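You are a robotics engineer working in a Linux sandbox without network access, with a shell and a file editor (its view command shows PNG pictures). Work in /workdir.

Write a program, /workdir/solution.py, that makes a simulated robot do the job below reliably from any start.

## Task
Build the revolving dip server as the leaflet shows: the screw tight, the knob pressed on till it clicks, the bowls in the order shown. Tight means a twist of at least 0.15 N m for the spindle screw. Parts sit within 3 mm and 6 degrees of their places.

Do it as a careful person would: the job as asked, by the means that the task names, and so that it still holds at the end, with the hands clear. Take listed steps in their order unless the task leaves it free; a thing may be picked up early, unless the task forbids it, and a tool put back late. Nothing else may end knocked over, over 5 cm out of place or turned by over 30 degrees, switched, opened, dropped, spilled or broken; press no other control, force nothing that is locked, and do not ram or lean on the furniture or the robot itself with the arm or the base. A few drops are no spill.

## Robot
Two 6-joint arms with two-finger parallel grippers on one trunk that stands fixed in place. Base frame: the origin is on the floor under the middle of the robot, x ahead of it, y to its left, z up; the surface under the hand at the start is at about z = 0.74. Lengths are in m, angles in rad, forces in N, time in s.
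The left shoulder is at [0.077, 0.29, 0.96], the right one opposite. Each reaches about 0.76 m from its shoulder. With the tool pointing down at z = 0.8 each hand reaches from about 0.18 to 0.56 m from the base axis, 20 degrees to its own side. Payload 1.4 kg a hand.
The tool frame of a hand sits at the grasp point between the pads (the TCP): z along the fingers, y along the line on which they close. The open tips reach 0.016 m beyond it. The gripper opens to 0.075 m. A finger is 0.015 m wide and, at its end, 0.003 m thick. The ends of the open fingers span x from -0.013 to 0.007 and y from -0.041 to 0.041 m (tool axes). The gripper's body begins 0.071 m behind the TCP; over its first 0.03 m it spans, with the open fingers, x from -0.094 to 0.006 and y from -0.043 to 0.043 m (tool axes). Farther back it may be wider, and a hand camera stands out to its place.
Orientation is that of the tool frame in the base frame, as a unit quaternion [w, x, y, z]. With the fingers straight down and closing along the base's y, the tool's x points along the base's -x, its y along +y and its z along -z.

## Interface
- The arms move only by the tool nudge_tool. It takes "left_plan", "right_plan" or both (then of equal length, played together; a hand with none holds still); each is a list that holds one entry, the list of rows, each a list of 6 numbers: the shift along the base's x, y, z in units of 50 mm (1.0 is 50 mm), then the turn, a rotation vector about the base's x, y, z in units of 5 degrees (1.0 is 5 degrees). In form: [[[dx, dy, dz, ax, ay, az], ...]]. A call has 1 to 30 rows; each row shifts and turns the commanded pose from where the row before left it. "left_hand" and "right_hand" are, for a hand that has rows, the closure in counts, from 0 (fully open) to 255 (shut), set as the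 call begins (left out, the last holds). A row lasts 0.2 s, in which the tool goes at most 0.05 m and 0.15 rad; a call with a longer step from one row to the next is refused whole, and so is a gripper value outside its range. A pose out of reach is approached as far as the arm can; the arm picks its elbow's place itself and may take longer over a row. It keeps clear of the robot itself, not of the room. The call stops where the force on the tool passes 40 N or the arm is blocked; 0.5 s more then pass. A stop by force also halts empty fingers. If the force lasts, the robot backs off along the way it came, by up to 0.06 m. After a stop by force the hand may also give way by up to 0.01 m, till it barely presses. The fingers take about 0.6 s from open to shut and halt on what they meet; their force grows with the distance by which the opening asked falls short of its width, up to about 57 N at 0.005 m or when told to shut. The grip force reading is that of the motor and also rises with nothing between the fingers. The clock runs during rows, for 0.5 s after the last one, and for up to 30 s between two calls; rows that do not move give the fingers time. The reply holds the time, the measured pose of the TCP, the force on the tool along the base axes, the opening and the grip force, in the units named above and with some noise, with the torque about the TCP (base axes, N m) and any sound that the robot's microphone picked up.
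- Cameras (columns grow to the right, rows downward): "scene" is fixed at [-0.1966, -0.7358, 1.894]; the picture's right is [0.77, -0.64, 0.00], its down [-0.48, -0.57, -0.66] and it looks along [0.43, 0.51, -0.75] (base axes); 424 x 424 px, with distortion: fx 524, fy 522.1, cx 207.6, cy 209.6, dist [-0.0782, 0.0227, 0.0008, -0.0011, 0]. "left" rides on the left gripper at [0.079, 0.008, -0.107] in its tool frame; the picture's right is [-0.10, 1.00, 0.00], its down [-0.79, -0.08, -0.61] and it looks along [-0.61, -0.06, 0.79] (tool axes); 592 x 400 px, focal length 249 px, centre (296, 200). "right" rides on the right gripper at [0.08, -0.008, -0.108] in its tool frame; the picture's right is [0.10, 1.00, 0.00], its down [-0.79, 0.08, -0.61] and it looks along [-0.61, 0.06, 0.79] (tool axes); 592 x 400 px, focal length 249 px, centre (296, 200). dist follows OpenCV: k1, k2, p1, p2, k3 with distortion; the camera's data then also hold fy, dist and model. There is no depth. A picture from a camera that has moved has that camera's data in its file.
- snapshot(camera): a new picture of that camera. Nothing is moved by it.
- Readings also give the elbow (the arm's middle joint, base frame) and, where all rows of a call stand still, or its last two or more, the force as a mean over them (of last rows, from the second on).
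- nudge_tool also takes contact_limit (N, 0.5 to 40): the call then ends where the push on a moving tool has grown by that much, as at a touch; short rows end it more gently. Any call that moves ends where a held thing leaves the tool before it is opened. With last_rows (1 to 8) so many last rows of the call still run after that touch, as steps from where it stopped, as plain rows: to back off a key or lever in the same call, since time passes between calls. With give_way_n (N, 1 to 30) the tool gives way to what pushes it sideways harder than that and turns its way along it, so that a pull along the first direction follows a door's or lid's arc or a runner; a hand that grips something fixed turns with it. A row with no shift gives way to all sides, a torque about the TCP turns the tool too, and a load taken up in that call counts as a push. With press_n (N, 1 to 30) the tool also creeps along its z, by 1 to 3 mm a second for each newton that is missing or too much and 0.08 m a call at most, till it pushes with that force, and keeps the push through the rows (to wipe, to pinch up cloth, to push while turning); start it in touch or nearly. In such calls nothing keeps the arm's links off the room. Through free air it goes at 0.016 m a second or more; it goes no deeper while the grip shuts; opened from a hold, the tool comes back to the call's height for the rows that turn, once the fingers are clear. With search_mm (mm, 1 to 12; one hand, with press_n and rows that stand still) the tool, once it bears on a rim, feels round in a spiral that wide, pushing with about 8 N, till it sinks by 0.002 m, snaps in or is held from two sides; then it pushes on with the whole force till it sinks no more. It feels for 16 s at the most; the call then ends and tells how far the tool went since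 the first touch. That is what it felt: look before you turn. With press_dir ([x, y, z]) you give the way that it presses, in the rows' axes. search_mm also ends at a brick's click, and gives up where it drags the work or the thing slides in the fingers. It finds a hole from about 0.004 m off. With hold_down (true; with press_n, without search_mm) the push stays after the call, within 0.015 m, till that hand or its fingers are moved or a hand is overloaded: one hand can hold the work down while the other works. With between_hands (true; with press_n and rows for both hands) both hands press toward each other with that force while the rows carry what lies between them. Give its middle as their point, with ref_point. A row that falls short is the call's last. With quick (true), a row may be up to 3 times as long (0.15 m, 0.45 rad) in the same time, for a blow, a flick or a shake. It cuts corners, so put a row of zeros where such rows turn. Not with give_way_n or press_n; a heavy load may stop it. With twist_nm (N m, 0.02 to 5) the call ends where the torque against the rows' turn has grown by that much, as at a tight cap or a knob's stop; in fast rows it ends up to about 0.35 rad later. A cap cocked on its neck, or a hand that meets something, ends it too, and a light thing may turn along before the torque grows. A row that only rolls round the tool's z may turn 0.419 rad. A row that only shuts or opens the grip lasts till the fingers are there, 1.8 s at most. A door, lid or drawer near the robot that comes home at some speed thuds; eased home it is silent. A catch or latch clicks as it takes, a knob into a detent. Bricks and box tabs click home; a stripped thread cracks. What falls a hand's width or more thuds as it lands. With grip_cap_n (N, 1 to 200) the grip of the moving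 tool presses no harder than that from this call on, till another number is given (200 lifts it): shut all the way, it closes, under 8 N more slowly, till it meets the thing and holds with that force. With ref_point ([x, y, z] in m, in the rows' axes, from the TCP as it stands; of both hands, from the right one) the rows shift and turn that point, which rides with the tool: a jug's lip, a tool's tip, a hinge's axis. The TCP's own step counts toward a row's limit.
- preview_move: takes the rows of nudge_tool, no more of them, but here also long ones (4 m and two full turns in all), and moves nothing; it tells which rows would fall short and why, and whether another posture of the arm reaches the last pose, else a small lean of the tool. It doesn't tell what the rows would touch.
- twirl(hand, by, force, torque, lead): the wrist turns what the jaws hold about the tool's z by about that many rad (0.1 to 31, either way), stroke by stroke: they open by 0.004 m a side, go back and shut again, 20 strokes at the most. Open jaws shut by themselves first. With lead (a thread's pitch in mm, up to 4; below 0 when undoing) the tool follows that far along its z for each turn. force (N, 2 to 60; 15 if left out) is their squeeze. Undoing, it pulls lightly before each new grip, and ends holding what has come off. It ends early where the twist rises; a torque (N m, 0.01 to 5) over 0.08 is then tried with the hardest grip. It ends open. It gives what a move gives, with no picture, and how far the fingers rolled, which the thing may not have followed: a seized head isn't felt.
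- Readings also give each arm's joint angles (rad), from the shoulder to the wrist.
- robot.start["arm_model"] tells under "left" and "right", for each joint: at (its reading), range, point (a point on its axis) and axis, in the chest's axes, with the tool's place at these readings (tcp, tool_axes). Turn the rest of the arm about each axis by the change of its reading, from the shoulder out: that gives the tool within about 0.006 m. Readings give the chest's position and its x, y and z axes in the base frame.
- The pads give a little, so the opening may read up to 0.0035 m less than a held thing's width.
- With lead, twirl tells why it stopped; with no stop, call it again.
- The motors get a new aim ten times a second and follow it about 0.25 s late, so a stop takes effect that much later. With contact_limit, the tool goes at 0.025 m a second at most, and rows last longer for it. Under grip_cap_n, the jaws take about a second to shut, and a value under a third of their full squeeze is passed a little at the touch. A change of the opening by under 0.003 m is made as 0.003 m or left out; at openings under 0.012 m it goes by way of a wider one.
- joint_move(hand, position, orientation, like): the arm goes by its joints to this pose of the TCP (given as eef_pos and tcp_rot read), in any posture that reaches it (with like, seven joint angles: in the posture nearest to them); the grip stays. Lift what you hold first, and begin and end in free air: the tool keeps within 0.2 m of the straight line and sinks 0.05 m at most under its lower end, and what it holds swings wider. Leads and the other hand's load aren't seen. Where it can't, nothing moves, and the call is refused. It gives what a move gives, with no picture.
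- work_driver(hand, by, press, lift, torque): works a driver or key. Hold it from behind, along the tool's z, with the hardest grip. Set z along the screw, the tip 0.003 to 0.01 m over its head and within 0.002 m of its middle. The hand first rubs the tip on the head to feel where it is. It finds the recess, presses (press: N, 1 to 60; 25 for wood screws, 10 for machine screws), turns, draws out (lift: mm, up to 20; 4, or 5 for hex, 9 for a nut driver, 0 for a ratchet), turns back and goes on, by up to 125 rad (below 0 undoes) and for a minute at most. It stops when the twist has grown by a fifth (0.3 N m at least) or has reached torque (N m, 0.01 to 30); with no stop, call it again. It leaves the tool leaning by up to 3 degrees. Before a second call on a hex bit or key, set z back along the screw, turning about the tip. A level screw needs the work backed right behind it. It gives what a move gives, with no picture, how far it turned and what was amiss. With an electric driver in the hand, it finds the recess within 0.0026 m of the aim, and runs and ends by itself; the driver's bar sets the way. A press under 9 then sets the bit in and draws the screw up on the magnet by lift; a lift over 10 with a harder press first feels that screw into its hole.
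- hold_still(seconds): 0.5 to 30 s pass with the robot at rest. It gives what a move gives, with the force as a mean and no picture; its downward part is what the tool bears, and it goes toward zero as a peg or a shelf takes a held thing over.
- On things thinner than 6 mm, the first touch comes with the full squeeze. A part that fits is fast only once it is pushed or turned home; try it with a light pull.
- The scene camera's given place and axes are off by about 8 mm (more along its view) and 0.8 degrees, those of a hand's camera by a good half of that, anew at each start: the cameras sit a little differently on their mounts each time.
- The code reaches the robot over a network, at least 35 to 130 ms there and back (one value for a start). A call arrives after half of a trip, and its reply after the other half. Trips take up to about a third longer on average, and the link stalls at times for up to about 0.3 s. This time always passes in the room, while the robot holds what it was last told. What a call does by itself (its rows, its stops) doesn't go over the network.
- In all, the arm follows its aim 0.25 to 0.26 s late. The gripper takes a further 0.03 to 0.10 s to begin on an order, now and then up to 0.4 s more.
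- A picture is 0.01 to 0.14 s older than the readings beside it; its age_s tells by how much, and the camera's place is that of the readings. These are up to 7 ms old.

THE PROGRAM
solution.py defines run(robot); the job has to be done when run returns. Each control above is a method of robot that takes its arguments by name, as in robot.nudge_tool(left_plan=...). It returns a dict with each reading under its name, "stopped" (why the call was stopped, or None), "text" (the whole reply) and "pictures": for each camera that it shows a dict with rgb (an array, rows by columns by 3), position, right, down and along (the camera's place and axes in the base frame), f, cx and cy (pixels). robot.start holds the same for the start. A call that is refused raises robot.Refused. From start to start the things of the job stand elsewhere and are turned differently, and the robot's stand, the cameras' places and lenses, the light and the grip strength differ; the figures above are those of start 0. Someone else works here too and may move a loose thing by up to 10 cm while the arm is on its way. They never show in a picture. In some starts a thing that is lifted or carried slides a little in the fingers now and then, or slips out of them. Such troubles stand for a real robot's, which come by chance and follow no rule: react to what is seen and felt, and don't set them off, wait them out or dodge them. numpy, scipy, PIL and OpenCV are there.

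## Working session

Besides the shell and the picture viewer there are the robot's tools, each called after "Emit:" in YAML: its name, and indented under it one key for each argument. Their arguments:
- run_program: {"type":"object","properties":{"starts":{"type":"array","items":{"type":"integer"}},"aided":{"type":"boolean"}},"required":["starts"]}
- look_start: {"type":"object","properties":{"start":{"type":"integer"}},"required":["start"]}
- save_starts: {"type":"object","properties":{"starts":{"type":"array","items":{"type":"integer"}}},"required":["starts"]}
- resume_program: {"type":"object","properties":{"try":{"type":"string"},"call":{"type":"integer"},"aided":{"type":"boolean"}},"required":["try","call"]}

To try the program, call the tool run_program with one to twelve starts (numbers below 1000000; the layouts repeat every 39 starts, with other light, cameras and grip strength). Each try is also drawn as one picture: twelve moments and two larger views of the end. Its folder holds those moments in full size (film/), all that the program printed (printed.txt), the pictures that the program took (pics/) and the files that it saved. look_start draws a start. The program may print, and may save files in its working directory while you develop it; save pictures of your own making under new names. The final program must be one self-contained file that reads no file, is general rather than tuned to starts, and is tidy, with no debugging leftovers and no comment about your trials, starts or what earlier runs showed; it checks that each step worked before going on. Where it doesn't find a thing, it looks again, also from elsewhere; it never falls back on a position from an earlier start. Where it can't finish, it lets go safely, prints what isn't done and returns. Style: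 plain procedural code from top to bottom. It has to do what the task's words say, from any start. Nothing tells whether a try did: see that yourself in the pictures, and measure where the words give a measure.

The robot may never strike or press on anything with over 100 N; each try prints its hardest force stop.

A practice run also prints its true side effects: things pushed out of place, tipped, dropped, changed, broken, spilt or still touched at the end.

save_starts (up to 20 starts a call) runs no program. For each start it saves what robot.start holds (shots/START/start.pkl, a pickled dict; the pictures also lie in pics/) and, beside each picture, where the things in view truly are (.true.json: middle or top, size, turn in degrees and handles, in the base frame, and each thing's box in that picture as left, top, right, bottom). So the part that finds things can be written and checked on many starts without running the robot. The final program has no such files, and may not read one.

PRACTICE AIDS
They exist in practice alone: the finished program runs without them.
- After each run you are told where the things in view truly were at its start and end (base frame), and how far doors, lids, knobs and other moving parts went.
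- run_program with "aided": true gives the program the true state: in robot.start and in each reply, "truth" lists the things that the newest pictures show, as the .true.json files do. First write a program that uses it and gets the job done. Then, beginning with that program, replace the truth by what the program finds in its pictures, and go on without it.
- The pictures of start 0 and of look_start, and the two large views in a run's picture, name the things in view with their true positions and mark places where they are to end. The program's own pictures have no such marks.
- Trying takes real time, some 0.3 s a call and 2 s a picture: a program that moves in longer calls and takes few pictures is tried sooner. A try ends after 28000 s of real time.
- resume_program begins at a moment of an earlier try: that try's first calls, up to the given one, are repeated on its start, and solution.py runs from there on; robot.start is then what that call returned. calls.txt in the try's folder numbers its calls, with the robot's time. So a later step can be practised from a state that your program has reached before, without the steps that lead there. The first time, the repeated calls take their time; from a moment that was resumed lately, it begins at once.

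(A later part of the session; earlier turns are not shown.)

```bash
cd /workdir && wc -l src/*.py && cat build.sh && cat src/a_arm.py src/b_move.py
```

```text
   181 src/a_arm.py
   227 src/b_move.py
   182 src/c_see.py
   186 src/d_cal.py
    63 src/dev.py
    43 src/dev0.py
    35 src/dev1.py
   291 src/e_find.py
   235 src/f_plan.py
   258 src/g_act.py
   265 src/h_job.py
    34 src/kin.py
     1 src/state22.py
    13 src/x1.py
    56 src/x2.py
    66 src/x3.py
    85 src/x4.py
    13 src/x5.py
    24 src/x6.py
     1 src/xf.py
    56 src/xlib.py
  2315 total
#!/bin/bash
# usage: build.sh x1  -> dev build
cat src/[a-h]_*.py src/dev.py src/$1.py > solution.py; python3 -c "import solution"
"""Builds the revolving dip server: glides, bush, top, washer, screw, knob, bowls."""
from functools import lru_cache
from types import SimpleNamespace as Bag

import cv2
import numpy as np
from scipy.optimize import least_squares, linear_sum_assignment
from scipy.spatial.transform import Rotation

W = Bag()  # what the program knows about the robot and the table


class Unfinished(Exception):
    """A step could not be done."""


class Slipped(Exception):
    """The fingers of a hand have lost what they held."""


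# ---------------------------------------------------------------- geometry

UP = np.array([0.0, 0.0, 1.0])
DOWN = np.diag([-1.0, 1.0, -1.0])
DEG = np.pi / 180
TABLE, MAT = 0.740, 0.749


def turn(vector):
    return cv2.Rodrigues(np.asarray(vector, float))[0]


def turn_vector(R):
    return Rotation.from_matrix(R).as_rotvec()


def rx(a):
    c, s = np.cos(a), np.sin(a)
    return np.array([[1, 0, 0], [0, c, -s], [0, s, c]])


def ry(a):
    c, s = np.cos(a), np.sin(a)
    return np.array([[c, 0, s], [0, 1, 0], [-s, 0, c]])


def rz(a):
    c, s = np.cos(a), np.sin(a)
    return np.array([[c, -s, 0], [s, c, 0], [0, 0, 1]])


def norm(v):
    return float(np.linalg.norm(v))


def unit(v):
    return np.asarray(v, float) / max(norm(v), 1e-12)


def wrap(a, period=2 * np.pi):
    return (a + period / 2) % period - period / 2


def heading(a):
    return np.array([np.cos(a), np.sin(a), 0.0])


def at_height(p, z):
    return np.array([p[0], p[1], z])


def apart(p, q):
    return float(np.hypot(p[0] - q[0], p[1] - q[1]))


def attitude(yaw, tilt):
    """Tool axes with level jaws: the camera trails along yaw, the fingers lean forward by tilt."""
    return rz(yaw) @ ry(-tilt) @ DOWN


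def angles_of(R):
    yaw = np.arctan2(-R[0, 1], R[1, 1])
    return yaw, np.arctan2(heading(yaw) @ R[:, 2], -R[2, 2])


def lean_of(R):
    """How far a part's axis leans from upright, and which way."""
    return np.arccos(np.clip(R[2, 2], -1, 1)), np.arctan2(R[1, 2], R[0, 2])


# ---------------------------------------------------------------- arm model

SIDE = {"left": 1, "right": -1}
UPPER, FORE, BEND, WRIST, HAND, ASIDE = 0.264, 0.2522, 0.2402, 0.074, 0.166, 0.0444
JOINT_LOW = np.array([-2.0, -1.3, 0.55, -1.38, -1.35, -1.88])
JOINT_HIGH = np.array([2.0, 1.9, 2.9, 1.39, 1.35, 1.88])


def shoulder(hand):
    return np.array([0.06, 0.3 * SIDE[hand], 0.96])


def bearing(hand, p):
    d = p - shoulder(hand)
    return np.arctan2(d[1], d[0])


def forward(hand, q):
    """Tool pose at joint angles (yaw, shoulder, elbow, pitch, swing, roll)."""
    plane, fore = rz(q[0]), q[1] + q[2] - BEND
    pitch = plane @ ry(q[1] + q[2] + q[3] - np.pi)
    R = pitch @ rx(q[4]) @ rz(q[5]) @ DOWN
    wrist = [0.02 + UPPER * np.sin(q[1]) + FORE * np.sin(fore), 0, UPPER * np.cos(q[1]) + FORE * np.cos(fore)]
    return shoulder(hand) + plane @ wrist - WRIST * pitch[:, 2] + R @ [ASIDE, 0, HAND], R


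def inverse(hand, p, R):
    """Joint angles for a tool pose; a stretched arm where the pose is too far."""
    w = p - R @ [ASIDE, 0, HAND] - shoulder(hand)
    yaw = np.arctan2(w[1], w[0])
    M = rz(-yaw) @ R @ DOWN
    pitch = np.arctan2(M[0, 2], M[2, 2])
    r, z = np.hypot(w[0], w[1]) - 0.02 + WRIST * np.sin(pitch), w[2] + WRIST * np.cos(pitch)
    elbow = np.arccos(np.clip((r * r + z * z - UPPER ** 2 - FORE ** 2) / (2 * UPPER * FORE), -1, 1))
    lift = np.arctan2(r, z) - np.arctan2(FORE * np.sin(elbow), UPPER + FORE * np.cos(elbow))
    return np.array([yaw, lift, elbow + BEND, pitch + np.pi - lift - elbow - BEND,
                     -np.arcsin(np.clip(M[1, 2], -1, 1)), np.arctan2(M[1, 0], M[1, 1])])


def joint_error(q, model):
    """True less read joint angles: six offsets, and sag under the arm's weight."""
    pitch = np.sin(q[1] + q[2] + q[3] - np.pi)
    upper, fore = np.sin(q[1]) - 0.6, np.sin(q[1] + q[2] - BEND) - 0.9
    sag = model[6:10] * [upper + 0.5 * fore - 0.15 * pitch, fore - 0.3 * pitch, -pitch, -np.sin(q[4])]
    return model[:6] + np.r_[0, sag, 0]


def true_angles(hand, p, R):
    """Joint angles for a true tool pose, given the shift and lean of the arm's stand."""
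    model = W.arm[hand].model
    lean = rx(model[19]) @ ry(model[20])
    return inverse(hand, shoulder(hand) + lean.T @ (p - model[16:19] - shoulder(hand)), lean.T @ R)


def motor_angles(hand, p, R):
    """What the motors must read for the tool to be truly at this pose."""
    q = true_angles(hand, p, R)
    return q - joint_error(q, W.arm[hand].model)


def slack(hand, p, R):
    """How far the nearest joint is from its limit at this pose; below zero it is out of reach."""
    q = true_angles(hand, p, R)
    motors = q - joint_error(q, W.arm[hand].model)
    return min((motors - JOINT_LOW).min(), (JOINT_HIGH - motors).min(), q[2] - JOINT_LOW[2])


def read_angles(hand):
    a, s = W.reply[hand + "_joint angles"], SIDE[hand]
    return np.array([-s * a[0], a[1], a[3], a[4], s * (a[5] - np.pi / 2), s * a[6]])


def read_pose(hand):
    w, x, y, z = W.reply[hand + "_tcp_rot"]
    return np.array(W.reply[hand + "_eef_pos"]), Rotation.from_quat([x, y, z, w]).as_matrix()


def corrected(hand, q, p, R, model):
    """Carries a pose that was read at joint angles q over to where it truly is."""
    p0, R0 = forward(hand, q)
    p1, R1 = forward(hand, q + joint_error(q, model))
    lean = rx(model[19]) @ ry(model[20])
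    return shoulder(hand) + model[16:19] + lean @ (p1 + R1 @ R0.T @ (p - p0) - shoulder(hand)), lean @ R1 @ R0.T @ R


def tool_pose(hand):
    return corrected(hand, read_angles(hand), *read_pose(hand), W.arm[hand].model)


def opening(hand):
    return W.reply[hand + "_grip_width"]


# ---------------------------------------------------------------- maps of the table

CELL = 0.0025
GRID_X, GRID_Y = np.arange(0.1, 0.85, CELL), np.arange(-0.65, 0.72, CELL)


def cell(grid, points):
    """Values of a map of the table under points."""
    i = np.clip(((points[..., 0] - GRID_X[0]) / CELL + 0.5).astype(int), 0, len(GRID_X) - 1)
    j = np.clip(((points[..., 1] - GRID_Y[0]) / CELL + 0.5).astype(int), 0, len(GRID_Y) - 1)
    return grid[i, j]


def near(p, radius):
    return (GRID_X[:, None] - p[0]) ** 2 + (GRID_Y - p[1]) ** 2 < radius ** 2


def disc(radius, inner=-1.0):
    s = np.arange(-int(radius), int(radius) + 1)
    r = np.hypot(s[:, None], s)
    mask = ((r <= radius) & (r > inner)).astype(np.float32)
    return mask / mask.sum()


def average(values, kernel):
    return cv2.filter2D(values.astype(np.float32), -1, kernel, borderType=cv2.BORDER_CONSTANT)


def spread(grid, distance):
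    """Each cell takes the highest value within a distance or, below zero, the lowest."""
    kernel = (disc(abs(distance) / CELL + 0.01) > 0).astype(np.uint8)
    return (cv2.dilate if distance > 0 else cv2.erode)(grid.astype(np.float32), kernel)


def grown(mask, distance):
    return spread(mask, distance) > 0


def elbow_room(mask):
    """How far each cell of a mask is from the mask's edge."""
    return cv2.distanceTransform(np.pad(mask, 1).astype(np.uint8), cv2.DIST_L2, 5)[1:-1, 1:-1] * CELL


def circle(radius, z, count=36, x=0.0, y=0.0):
    a = (np.arange(count) + 0.5) * 2 * np.pi / count
    return np.c_[x + radius * np.cos(a), y + radius * np.sin(a), np.full(count, z)]


# ---------------------------------------------------------------- the hand's shape, in tool axes

CAMERA = np.array([0.079, 0, -0.107])
FINGER_EDGES = [[(-4.8, 0, 15.8), (-17, 0, 3), (-55, 0, -39.5)], [(-4.8, 2.6, 15.8), (-17, 4, 3), (-55, 4, -39.5)],
                [(0, 0, 15.8), (5.8, 0, 15.8), (5.8, 0, -60)],
                [(0, 2.6, 15.8), (5.8, 2.6, 15.8), (5.6, 7.5, -10.7), (5.5, 21.5, -43.5), (6, 30, -62)]]
FINGER_POINTS = np.vstack([np.linspace(a, b, 2 + int(norm(np.subtract(a, b)) / 8))
                           for edge in FINGER_EDGES for a, b in zip(edge, edge[1:])]) / 1000
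BODY_POINTS = np.vstack(
    [[(x, y, -0.064) for x in np.linspace(-0.098, 0.012, 9) for y in np.linspace(-0.048, 0.048, 7)],
     [(x, y, z) for x in (-0.098, 0.014) for y in np.linspace(-0.05, 0.05, 7) for z in (-0.08, -0.1, -0.12)]]
    + [circle(r, z, 10, x) for r, z, x in ((0.012, -0.085, 0.079), (0.026, -0.1, 0.079), (0.026, -0.12, 0.085),
                                           (0.018, -0.105, 0.045), (0.045, -0.17, -0.044))])


@lru_cache(64)
def hand_points(width):
    finger = FINGER_POINTS + [0, width / 2, 0]
    return np.vstack([finger, finger * [1, -1, 1], BODY_POINTS])


# ---------------------------------------------------------------- motion

RUN_UP = np.array([0.022, 0.04, 0.04, -0.08, -0.025, 0])  # each joint comes from the side that a descent keeps
LAG = np.array([3, 14, 5, -7, -5, 0]) / 1000
STIFFNESS = np.array([80, 80, 80, 10, 10, 10])


def send(hand, rows, width=None, **options):
    """One nudge_tool call; rows are shifts in m and turns in rad. False if it ended early."""
    arm = W.arm[hand]
    options[hand + "_plan"] = [[[float(v) for v in np.r_[r[:3] / 0.05, r[3:] / (5 * DEG)]] for r in rows]]
    if width is not None:
        options[hand + "_hand"] = int(round(255 * (1 - np.clip(width / 0.075, 0, 1))))
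    W.reply = W.robot.nudge_tool(**options)
    text = W.reply["text"]
    if W.reply["stopped"] or "out of reach" in text:
        arm.command = read_pose(hand)
    else:
        for r in rows:
            arm.command = arm.command[0] + r[:3], turn(r[3:]) @ arm.command[1]
    W.heard += [line for line in text.splitlines() if line.startswith("heard")]
    if arm.held and (opening(hand) < 0.4 * arm.held.width or "left the tool" in text):
        raise Slipped(hand)
    return not W.reply["stopped"] and "robot's body" not in text


def still(count):
    return [np.zeros(6)] * count


def rows_to(start, goal, pace):
    shift, spin = goal[0] - start[0], turn_vector(goal[1] @ start[1].T)
    count = int(max(1, np.ceil(norm(shift) / pace), np.ceil(norm(spin) / 0.125)))
    return [np.r_[shift, spin] / count] * count


def drive(hand, joints, pace=0.04, **options):
    """Commands the arm through sets of joint angles; False if it was stopped."""
    last, rows = W.arm[hand].command, []
    for q in joints:
        goal = forward(hand, np.clip(q, JOINT_LOW - 0.04, JOINT_HIGH + 0.03))
        rows += rows_to(last, goal, pace)
        last = goal
    return all(send(hand, rows[i:i + 30], **options) for i in range(0, len(rows), 30))


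def follow(hand, poses, pace=0.04, **options):
    """Moves the tool through true poses; False if it was stopped."""
    return drive(hand, [motor_angles(hand, p, R) + W.arm[hand].lag for p, R in poses], pace, **options)


def sink(hand, depth, pace=0.004):
    """Lowers the tool straight down; False if it was stopped."""
    count = int(np.clip(np.ceil(abs(depth) / pace), 1, 30))
    return send(hand, [np.r_[0, 0, -depth / count, 0, 0, 0]] * count)


def lower(hand, depth):
    """Lowers the tool in short stages till it has gone a depth or is held up."""
    start, stages = tool_pose(hand)[0][2], int(max(1, np.ceil(depth / 0.012)))
    for k in range(1, stages + 1):
        if not sink(hand, depth / stages) or start - tool_pose(hand)[0][2] < k * depth / stages - 0.006:
            break


def pulled_in(hand, p, R):
    """The place nearest to p, toward the shoulder or else away from it, that the tool reaches."""
    for back in np.r_[np.arange(0, 0.15, 0.004), -np.arange(0, 0.1, 0.004)]:
        q = p - back * heading(bearing(hand, p))
        if slack(hand, q, R) > -0.02:
            return q
    return p


def rise(hand, height):
    """Lifts the tool straight up, as far as its reach allows."""
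    p, R = tool_pose(hand)
    return follow(hand, [(pulled_in(hand, p + s * height * UP, R), R) for s in (0.5, 1)], 0.009)


def arc(hand, start, goal, floor):
    """Poses on a way round the shoulder from one pose to another, no lower than floor."""
    ends = []
    for p, R in (start, goal):
        yaw, tilt = angles_of(R)
        side = bearing(hand, p)
        ends.append(np.array([side, apart(p, shoulder(hand)), max(p[2], floor), wrap(yaw - side), tilt]))
    change = ends[1] - ends[0]
    length = norm(change[:3] * [max(ends[0][1], ends[1][1]), 1, 1])
    poses = []
    for s in np.linspace(0, 1, int(max(length / 0.034, norm([change[0] + change[3], change[4]]) / 0.115)) + 2):
        side, r, z, veer, tilt = ends[0] + s * change
        R = attitude(side + veer, tilt)
        poses.append((pulled_in(hand, at_height(shoulder(hand) + r * heading(side), z), R), R))
    return poses


def travel(hand, p, R):
    """Takes the tool to a pose, no higher than it must go to clear all things; False if its way is barred."""
    arm, other = W.arm[hand], "left" if hand == "right" else "right"
    if not W.arm[other].parked:
        park(other)
    arm.parked = False
    points = hand_points(opening(hand))
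    if arm.held:
        points = np.vstack([points, arm.held.p + arm.held.hull @ arm.held.R.T])
    heights = spread(relief(), 0.02) + 0.02
    for _ in range(2):
        start, floor = tool_pose(hand), 0.0
        way = arc(hand, start, (p, R), floor)
        for place, axes in (pose for a, b in zip(way, way[1:]) for pose in (a, ((a[0] + b[0]) / 2, a[1]), b)):
            body = place + points @ axes.T
            floor = max(floor, place[2] + (cell(heights, body) - body[:, 2]).max())
        way = arc(hand, start, (p, R), floor)
        way = way[:1] * (1 + (floor > start[0][2] + 0.005)) + way[1:] + way[-1:] * int(floor > p[2] + 0.005)
        if follow(hand, way + [(pulled_in(hand, p, R), R)], 0.018 if arm.held else 0.04):
            return True
        send(hand, [np.r_[0.012 * ("robot's body" in W.reply["text"]), 0, 0.008, 0, 0, 0]] * 4)
    return False


def park(hand):
    W.arm["left"].parked = W.arm["right"].parked = True
    if not any(travel(hand, np.array([x, 0.41 * SIDE[hand], 0.96]), attitude(0.2 * SIDE[hand], 5 * DEG)) for x in (0.28, 0.32)):
        raise Unfinished(f"the {hand} arm is blocked")
    W.arm[hand].parked = True


def approach(hand, p, R, within):
    """Comes to a pose from above, always the same way, and learns by how much the joints lag."""
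    arm, q = W.arm[hand], motor_angles(hand, p, R)
    for gain in (0.9, 0.6, 0.6):
        if not drive(hand, [q + arm.lag - s * RUN_UP for s in (1, 1, 0.65, 0.3, 0, 0)]):
            return False
        lag = arm.lag + gain * (q - inverse(hand, *read_pose(hand))) * [1, 1, 1, 1, 1, 0]
        arm.lag = np.clip(lag, -0.07, 0.07)
        miss = tool_pose(hand)[0] - p
        note('   approach', (rz(bearing(hand, p)).T @ miss * 1e3).round(1))  #D
        if norm(miss * [1, 1, 0.35]) < within:
            break
    return True


def clicked():
    return any("snap" in sound or "click" in sound for sound in W.heard)


def press(hand, forces):
    """Pushes straight down with rising force till a click is heard, then eases off."""
    rest, q = inverse(hand, *W.arm[hand].command), read_angles(hand)
    lever = np.array([forward(hand, q + dq)[0][2] - forward(hand, q)[0][2] for dq in 1e-4 * np.eye(6)]) / 1e-4
    for force in forces:
        if clicked() or not drive(hand, [rest - force * lever / STIFFNESS] * 2, 0.005):
            break
        st(hand, 'press %d' % force)  #D
    drive(hand, [rest] * 2, 0.01)
```

```bash
cd /workdir && cat src/c_see.py src/d_cal.py
```

```text
# ---------------------------------------------------------------- pictures and outlines

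FINGER = np.array([[-55.1, 2.6, -39.5], [-17.1, 0.1, 3.0], [-4.8, 0, 15.9], [5.8, 0, 15.7], [5.8, 2.6, 15.7],
                   [5.6, 7.5, -10.7], [5.5, 21.5, -43.5]]) / 1000
FINGER_ROOT = np.array([[6, 30, -62], [6, 0, -66], [-75, 0, -66]]) / 1000


def place_camera(view, model):
    """True pose of the camera in a view."""
    p, R = corrected(view.hand, view.q, *view.tool, model)
    return p + R @ (view.mount[0] + model[10:13]), R @ turn(model[13:16]) @ view.mount[1]


def look(hand):
    """Takes a picture with a hand's camera."""
    send(hand, still(1))
    picture = W.robot.snapshot(camera=hand)["pictures"][hand]
    p, R = read_pose(hand)
    axes = np.array([picture["right"], picture["down"], picture["along"]]).T
    view = Bag(hand=hand, q=read_angles(hand), tool=(p, R), width=opening(hand), rgb=picture["rgb"], f=picture["f"],
               mount=(R.T @ (picture["position"] - p), R.T @ axes),
               centre=np.array([picture["cx"] - 0.5, picture["cy"] - 0.5]))
    develop(view)
    return view


def develop(view):
    """Adds to a view its true camera pose, smoothed pictures and the mask of the hand's own parts."""
    model = W.arm[view.hand].model
    view.eye = place_camera(view, model)
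    view.grip = corrected(view.hand, view.q, *view.tool, model)
    view.image = cv2.GaussianBlur(np.sqrt(view.rgb.astype(np.float32) / 255), (0, 0), 0.6)
    view.soft = cv2.GaussianBlur(view.image, (0, 0), 1.0)
    view.hidden = np.zeros(view.rgb.shape[:2], np.uint8)
    view.hidden[275:] = 1
    for side in (-1, 1):
        points = (np.vstack([FINGER, FINGER_ROOT]) + [0, view.width / 2, 0]) * [1, side, 1]
        uv = project(view, view.grip[0] + points @ view.grip[1].T)
        for part in (uv[[0, 1, 2, 3, 4, 5, 8, 9]], uv[[0, 5, 6, 7, 8, 9]]):
            cv2.fillConvexPoly(view.hidden, cv2.convexHull(np.round(part).astype(np.int32)), 1)
    view.hidden = cv2.dilate(view.hidden, np.ones((7, 7), np.uint8))


def project(view, points, eye=None):
    p, R = view.eye if eye is None else eye
    d = (points - p) @ R
    return view.centre + view.f * d[..., :2] / np.maximum(d[..., 2:], 1e-3)


def on_plane(view, uv, z):
    """Where the rays of pixels meet a level plane."""
    xy = (np.asarray(uv, float) - view.centre) / view.f
    ray = np.concatenate([xy, np.ones_like(xy[..., :1])], -1) @ view.eye[1].T
    return view.eye[0] + ray * (z - view.eye[0][2]) / np.minimum(ray[..., 2:], -1e-3)


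def sample(image, uv, method=cv2.INTER_LINEAR):
    grid = np.clip(uv, -9, 999).astype(np.float32).reshape(-1, uv.shape[-2], 2)
    out = cv2.remap(image, grid, None, method, borderMode=cv2.BORDER_REPLICATE)
    return out.reshape(uv.shape[:-1] + image.shape[2:])


def visible(view, uv):
    height, width = view.hidden.shape
    inside = (uv[..., 0] > 2) & (uv[..., 0] < width - 3) & (uv[..., 1] > 2) & (uv[..., 1] < height - 3)
    return inside & (sample(view.hidden, uv, cv2.INTER_NEAREST) == 0)


def find_edges(image, uv, normal, polarity, reach):
    """Offset along each normal, in pixels, of the best edge nearby, and its strength."""
    s = np.arange(-reach - 1, reach + 1.01, 0.5)
    line = sample(image, uv[:, None] + s[:, None] * normal[:, None], cv2.INTER_CUBIC)
    step = line[:, 2:] - line[:, :-2]
    strength = np.linalg.norm(step, axis=2) * (step.sum(2) * polarity[:, None] >= 0)
    s, row = s[1:-1], np.arange(len(uv))
    k = np.argmax((strength * np.exp(-0.5 * (s / reach) ** 2))[:, 1:-1], 1) + 1
    a, b, c = strength[row, k - 1], strength[row, k], strength[row, k + 1]
    return s[k] + 0.5 * np.clip(0.5 * (a - c) / np.minimum(a - 2 * b + c, -1e-9), -1, 1), b


def silhouette(view, profile, pose):
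    """Corners of the outline of a convex turned body, given as circles: radius, height and, if off the axis, x and y."""
    points = pose[0] + np.vstack([circle(r, z, 48, *centre) for r, z, *centre in profile]) @ pose[1].T
    return points[cv2.convexHull(project(view, points).astype(np.float32), returnPoints=False)[:, 0]]


def covered(uv, corners):
    """Which pixels lie inside a convex outline, or within a pixel of it."""
    along = np.roll(corners, -1, 0) - corners
    normal = np.c_[along[:, 1], -along[:, 0]] / np.maximum(np.linalg.norm(along, axis=1), 1e-9)[:, None]
    return (np.einsum("ijk,jk->ij", uv[:, None] - corners, normal) < 1).all(1)


def outline(view, shape, pose):
    """Points on the edges that a part shows at a pose, their normals in the picture, and their polarity.

    A shape has bodies (convex profiles, the foremost first) and rings (x, y, radius, z, polarity, behind):
    circles on faces that look along its axis, which the bodies hide if behind is set. It may be sunk by some depth.
    """
    corners = [silhouette(view, profile, pose) for profile in shape.bodies]
    hulls = [project(view, c) for c in corners]
    points, tangents, signs = [np.zeros((0, 3))], [np.zeros((0, 3))], [np.zeros(0)]
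    for i, (c, hull) in enumerate(zip(corners, hulls)):
        length = np.r_[0, np.cumsum(np.linalg.norm(np.roll(hull, -1, 0) - hull, axis=1))]
        s = np.linspace(0, length[-1], int(np.clip(length[-1] / 2.5, 16, 130)), endpoint=False)
        k = np.searchsorted(length, s, "right") - 1
        along = (np.roll(c, -1, 0) - c)[k]
        p = c[k] + along * ((s - length[k]) / (length[k + 1] - length[k]))[:, None]
        keep = np.ones(len(p), bool)
        for other in hulls[:i] + hulls[i + 1:]:
            keep &= ~covered(project(view, p), other)
        points.append(p[keep]), tangents.append(along[keep]), signs.append(np.full(keep.sum(), shape.polarity))
    for x, y, radius, z, polarity, behind in shape.rings:
        facing = 1 if z > 0 else -1
        if facing * ((view.eye[0] - pose[0]) @ pose[1][:, 2] - z) < 0.015:
            continue
        p = pose[0] + circle(radius, z, int(np.clip(radius * 2400, 14, 120)), x, y) @ pose[1].T
        keep = np.ones(len(p), bool)
        for hull in hulls if behind else []:
            keep &= ~covered(project(view, p), hull)
        along = facing * (np.roll(p, 1, 0) - np.roll(p, -1, 0))
        points.append(p[keep]), tangents.append(along[keep]), signs.append(np.full(keep.sum(), polarity))
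    points, tangents = np.vstack(points), np.vstack(tangents)
    uv = project(view, points)
    t = project(view, points + 0.01 * tangents) - uv
    normal = np.c_[t[:, 1], -t[:, 0]] / np.maximum(np.linalg.norm(t, axis=1), 1e-9)[:, None]
    keep = visible(view, uv) if len(uv) else np.zeros(0, bool)
    keep &= (points - pose[0]) @ pose[1][:, 2] > getattr(shape, "sunk", -1)
    return points[keep], normal[keep], np.concatenate(signs)[keep]


def edge_jacobian(view, points, normal, pivot):
    """Pixels along the normals for each m of shift and each rad of turn about the pivot."""
    d = (points - view.eye[0]) @ view.eye[1]
    pull = np.c_[normal, -(normal * d[:, :2]).sum(1) / d[:, 2]] * view.f / d[:, 2:] @ view.eye[1].T
    return np.c_[pull, np.cross(points - pivot, pull)]


def fit(view, shape, pose, doubt, reaches=(4, 3, 2, 2, 1.5)):
    """Moves a part's outline onto the picture's edges. Doubt: how far the given pose may be off, by axis."""
    p, R = pose
    prior = 1 / np.asarray(doubt, float) ** 2
    for reach in reaches:
        points, normal, polarity = outline(view, shape, (p, R))
        if len(points) < 10:
            return Bag(p=pose[0], R=pose[1], score=0.0, count=0, spread=np.asarray(doubt, float))
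        offset, strength = find_edges(view.image, project(view, points), normal, polarity, reach)
        J = edge_jacobian(view, points, normal, p)
        moved, step = np.r_[p - pose[0], turn_vector(R @ pose[1].T)], np.zeros(6)
        for scale in (reach, reach / 2, reach / 4, reach / 5):
            weight = np.clip(strength / 0.04, 0, 1) / (1 + ((offset - J @ step) / scale) ** 2) / (0.4 * reach) ** 2
            H = (J.T * weight) @ J + np.diag(prior)
            step = np.linalg.solve(H, (J.T * weight) @ offset - prior * moved)
        p, R = p + step[:3], turn(step[3:]) @ R
    agree = (abs(offset - J @ step) < 0.7) & (strength > 0.015)
    return Bag(p=p, R=R, score=float(agree.mean()), count=int(agree.sum()), spread=np.sqrt(np.diag(np.linalg.inv(H))))


def edge_match(view, shape, pose, shifts):
    """For each shift of a part, how well its outline lies on edges of the picture."""
    points, normal, polarity = outline(view, shape, pose)
    if len(points) < 10:
        return np.zeros(len(shifts))
    uv = project(view, points + shifts[:, None])
    step = sample(view.soft, uv + normal) - sample(view.soft, uv - normal)
    strength = np.linalg.norm(step, axis=2) * (step.sum(2) * polarity >= 0)
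    return (np.sqrt(np.minimum(strength, 0.15)) * visible(view, uv)).mean(1)


def lattice(span, pitch, heights=(0.0,)):
    s = np.arange(-span, span + pitch / 2, pitch)
    return np.stack(np.meshgrid(s, s, heights), -1).reshape(-1, 3)


def plan_view(view, xs, ys, z):
    """The picture laid out on a level grid, and where on it the camera sees."""
    grid = np.stack(np.broadcast_arrays(xs[:, None], ys[None, :], z), -1)
    uv = project(view, grid)
    steep = np.linalg.norm(grid - view.eye[0], axis=2) < 2.3 * (view.eye[0][2] - z)
    return sample(view.rgb, uv).astype(np.float32) + 4, visible(view, uv) & steep


# ---------------------------------------------------------------- calibration on the server base

BASE_FACE, SPINDLE_TOP = 0.021, 0.064
POCKETS = [0.070 * heading(k * np.pi / 3) for k in range(6)]
BASE_RIM = Bag(bodies=[[(0.1, 0.0), (0.1, BASE_FACE)]], rings=[], polarity=1)
BASE_POCKETS = Bag(bodies=[], rings=[(p[0], p[1], 0.0112, BASE_FACE, 1, False) for p in POCKETS], polarity=1)
BASE = Bag(bodies=BASE_RIM.bodies, rings=BASE_POCKETS.rings + [(0, 0, 0.0068, SPINDLE_TOP, -1, False)], polarity=1)

# an arm's errors in mrad and mm: six joint offsets, four sags, the camera's mount (six), the stand's shift and lean
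MODEL_MEAN = np.array([0, 8, 0, 0, 0, 0, 4, 5, 9, 6, 0, 0, 0, 0, 0, 0, 0, 0, 0, -1, -12]) / 1000
MODEL_DOUBT = np.array([15, 20, 20, 60, 25, 35, 7, 7, 9, 6, 4, 3, 4.5, 5, 5, 5, 15, 4, 5, 5, 8]) / 1000
MOUNT = slice(10, 16)


def calibrate_mount(hand, view):
    """Finds how the camera sits on the hand from the outline of the open fingers."""
    points, tangents = [], []
    for side in (-1, 1):
        corners = (FINGER + [0, view.width / 2, 0]) * [1, side, 1]
        for a, b, count in zip(corners, corners[1:], (16, 6, 5, 2, 14, 14)):
            points += [a + (b - a) * (i + 0.5) / count for i in range(count)]
            tangents += [side * 1e-4 * unit(b - a)] * count
    points, tangents = np.array(points), np.array(tangents)

    def seen(x):
        eye = view.mount[0] + x[:3], turn(x[3:]) @ view.mount[1]
        uv = project(view, points, eye)
        t = project(view, points + tangents, eye) - uv
        return uv, np.c_[t[:, 1], -t[:, 0]] / np.linalg.norm(t, axis=1)[:, None]

    shifts = lattice(0.012, 0.001, np.arange(-0.012, 0.0121, 0.002))
    uv, normal = project(view, points - shifts[:, None], view.mount), seen(np.zeros(6))[1]
    light = cv2.GaussianBlur(np.log(view.image.sum(2) + 0.1), (0, 0), 1.5)
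    contrast = np.clip(sample(light, uv + normal) - sample(light, uv - normal), -0.25, 0.25)
    x = np.r_[shifts[contrast.sum(1).argmax()], 0, 0, 0]
    for reach in (4, 3, 2, 2):
        uv, normal = seen(x)
        offset, strength = find_edges(view.image, uv, normal, np.ones(len(uv)), reach)
        goal, weight = uv + offset[:, None] * normal, np.clip(strength / 0.1, 0, 1) / 0.4
        result = least_squares(lambda x: np.r_[((seen(x)[0] - goal) * normal).sum(1) * weight, x / MODEL_DOUBT[MOUNT]],
                               x, loss="soft_l1", x_scale=1e-3)
        x = result.x
    if np.mean((abs(offset) < 0.7) & (strength > 0.04)) < 0.7:
        return False
    arm = W.arm[hand]
    arm.mount, arm.mount_weight = x, np.linalg.cholesky(result.jac.T @ result.jac).T
    arm.model[MOUNT] = x
    develop(view)
    return True


def spot_base(view):
    """Rough place of the dark round base in a picture, or None."""
    xs, ys = np.arange(0.1, 0.85, 0.004), np.arange(-0.4, 0.5, 0.004)
    rgb, seen = plan_view(view, xs, ys, TABLE + BASE_FACE)
    if seen.sum() < 500:
        return None
    light = rgb.sum(2)
    brown = (light < 0.68 * np.percentile(light[seen], 80)) & (rgb[..., 0] > 1.1 * rgb[..., 1]) & seen
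    core, collar = disc(22), disc(33, 28)
    share = average(seen, core)
    match = average(brown, core) / (share + 0.1) - average(brown, collar) / (average(seen, collar) + 0.1)
    i, j = np.unravel_index(np.argmax(match), match.shape)
    return np.array([xs[i], ys[j], TABLE]) if match[i, j] > 0.55 else None


def fit_base(view, p, span=0.03):
    """Full pose of the empty base as this picture has it, or None."""
    shifts = lattice(span, 0.002, span * np.array([-0.7, -0.35, 0, 0.35, 0.7]))
    p = p + shifts[edge_match(view, BASE_RIM, (p, np.eye(3)), shifts).argmax()]
    rim = fit(view, BASE_RIM, (p, np.eye(3)), [0.02] * 3 + [span, span, 1e-3], (8, 6, 4, 3))
    shifts, yaws = lattice(0.006, 0.0015), np.arange(0, 60, 2) * DEG
    match = np.array([edge_match(view, BASE_POCKETS, (rim.p, rim.R @ rz(a)), shifts) for a in yaws])
    i, j = np.unravel_index(match.argmax(), match.shape)
    found = fit(view, BASE, (rim.p + shifts[j] / 2, rim.R @ rz(yaws[i])), [0.02] * 3 + [0.1] * 3, (6, 4, 3, 2, 2, 1.5))
    return found if found.score > 0.6 and found.count > 130 else None


def update_models():
    """Fits both arms' errors and the base's place to all sightings of the base and of landmarks."""
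    def misfit(x):
        models, out = {"left": x[:21], "right": x[21:42]}, []
        for view, p, R in W.sightings:
            eye = place_camera(view, models[view.hand])
            yaw = np.arctan2(*(eye[1] @ R)[1::-1, 0])
            out += [(eye[0] + eye[1] @ p - [x[42], x[43], TABLE]) / 0.001,
                    turn_vector(eye[1] @ R @ rz(wrap(yaw - x[44], np.pi / 3) - yaw)) / 0.004]
        views = {id(view): view for mark in W.landmarks for view, _, _ in mark}
        eyes = {key: place_camera(view, models[view.hand]) for key, view in views.items()}
        for mark in W.landmarks:
            rays = [(eyes[id(view)][0], eyes[id(view)][1] @ ray, z) for view, ray, z in mark]
            hits = np.array([p + d * (z - p[2]) / d[2] for p, d, z in rays])[:, :2]
            out.append((hits - hits.mean(0)).ravel() / 0.0015)
        for hand, model in models.items():
            out += [np.delete((model - MODEL_MEAN) / MODEL_DOUBT, MOUNT),
                    W.arm[hand].mount_weight @ (model[MOUNT] - W.arm[hand].mount)]
        return np.concatenate(out)

    start = np.r_[W.arm["left"].model, W.arm["right"].model, W.base[:2], W.base_yaw]
    x = least_squares(misfit, start, x_scale=0.01, max_nfev=10, loss="soft_l1", f_scale=3).x
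    W.arm["left"].model, W.arm["right"].model = x[:21], x[21:42]
    W.base, W.base_yaw = at_height(x[42:44], TABLE), x[44]


def add_sighting(view, found):
    p, R = view.eye
    W.sightings.append((view, R.T @ (found.p - p), R.T @ found.R))
    update_models()


def viewpoint(target, distance, yaw, tilt):
    """Tool pose that shows a point in the clear part of the picture, above the fingers."""
    R = attitude(yaw, tilt)
    return target - R @ (distance * np.array([-0.35, 0, 0.937]) + CAMERA), R


def overlook(hand, target, distance, veer=0.0, least_tilt=0.0):
    """Takes a picture of a point from as steeply above as the arm can, high over all things."""
    for back in (0, 0.03, -0.03, 0.06, -0.06, 0.1, 0.15, 0.2):
        aim = target - back * heading(bearing(hand, target))
        for tilt in np.arange(least_tilt, 36 * DEG, 5 * DEG):
            p, R = viewpoint(aim, distance, bearing(hand, target) + veer, tilt)
            p[2] = max(p[2], 0.89)
            if slack(hand, p, R) > 0 and p[0] > 0.17 and p[0] - 0.1 * R[0, 2] + 0.08 * R[0, 0] > 0.12:
                return look(hand) if travel(hand, p, R) else None
    return None


def find_base():
    """Begins the calibration afresh: looks about with each hand in turn till the base is seen whole."""
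    W.sightings, W.landmarks = [], []
    for arm in W.arm.values():
        arm.model = MODEL_MEAN.copy()
        arm.model[MOUNT] = arm.mount
    for x, y in ((0.46, 0.05), (0.58, 0.05), (0.36, 0.05), (0.5, 0.2), (0.5, -0.1)):
        for hand in SIDE:
            target = np.array([x, y, TABLE])
            for _ in range(2):
                view = overlook(hand, target, 0.3)
                target = spot_base(view) if view else None
                found = fit_base(view, target) if target is not None else None
                if found:
                    W.base, W.base_yaw = found.p, np.arctan2(found.R[1, 0], found.R[0, 0])
                    add_sighting(view, found)
                    return hand
                if target is None:
                    break
    raise Unfinished("the server base was not found")


def calibrate_arm(hand, stations):
    """Looks at the base from several sides to learn where the hand truly is; False if it saw too little."""
    good = 0
    for distance, veer, tilt in stations:
        view = overlook(hand, W.base + 0.02 * UP, distance, veer * DEG, tilt * DEG)
        if view is None:
            continue
        known = sum(s[0].hand == hand for s in W.sightings) > 1
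        guess = W.base if known else spot_base(view)
        found = fit_base(view, guess, 0.016 if known else 0.03) if guess is not None else None
        if found:
            add_sighting(view, found)
            good += 1
    return good > 2


def begin(robot):
    """Parks both hands and calibrates their cameras."""
    W.robot, W.reply, W.heard = robot, robot.start, []
    W.ground, W.loose, W.fitted, W.barred, W.dropped, W.searches, W.stale = None, [], [], [], [], 0, False
    W.arm = {hand: Bag(command=read_pose(hand), model=MODEL_MEAN.copy(), lag=LAG, held=None, parked=False,
                       mount=np.zeros(6), mount_weight=np.diag(1 / MODEL_DOUBT[MOUNT])) for hand in SIDE}
    for hand in SIDE:
        W.reply = robot.joint_move(hand=hand, position=robot.start[hand + "_eef_pos"], orientation=robot.start[hand + "_tcp_rot"],
                                   like=robot.start[hand + "_joint angles"])
    for hand in SIDE:
        park(hand)
    for hand in SIDE:
        for x in (0.42, 0.5, 0.36):
            view = overlook(hand, np.array([x, 0.3 * SIDE[hand], TABLE]), 0.3)
            if view and calibrate_mount(hand, view):
                break
        else:
            raise Unfinished(f"the {hand} fingers were not made out")
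```

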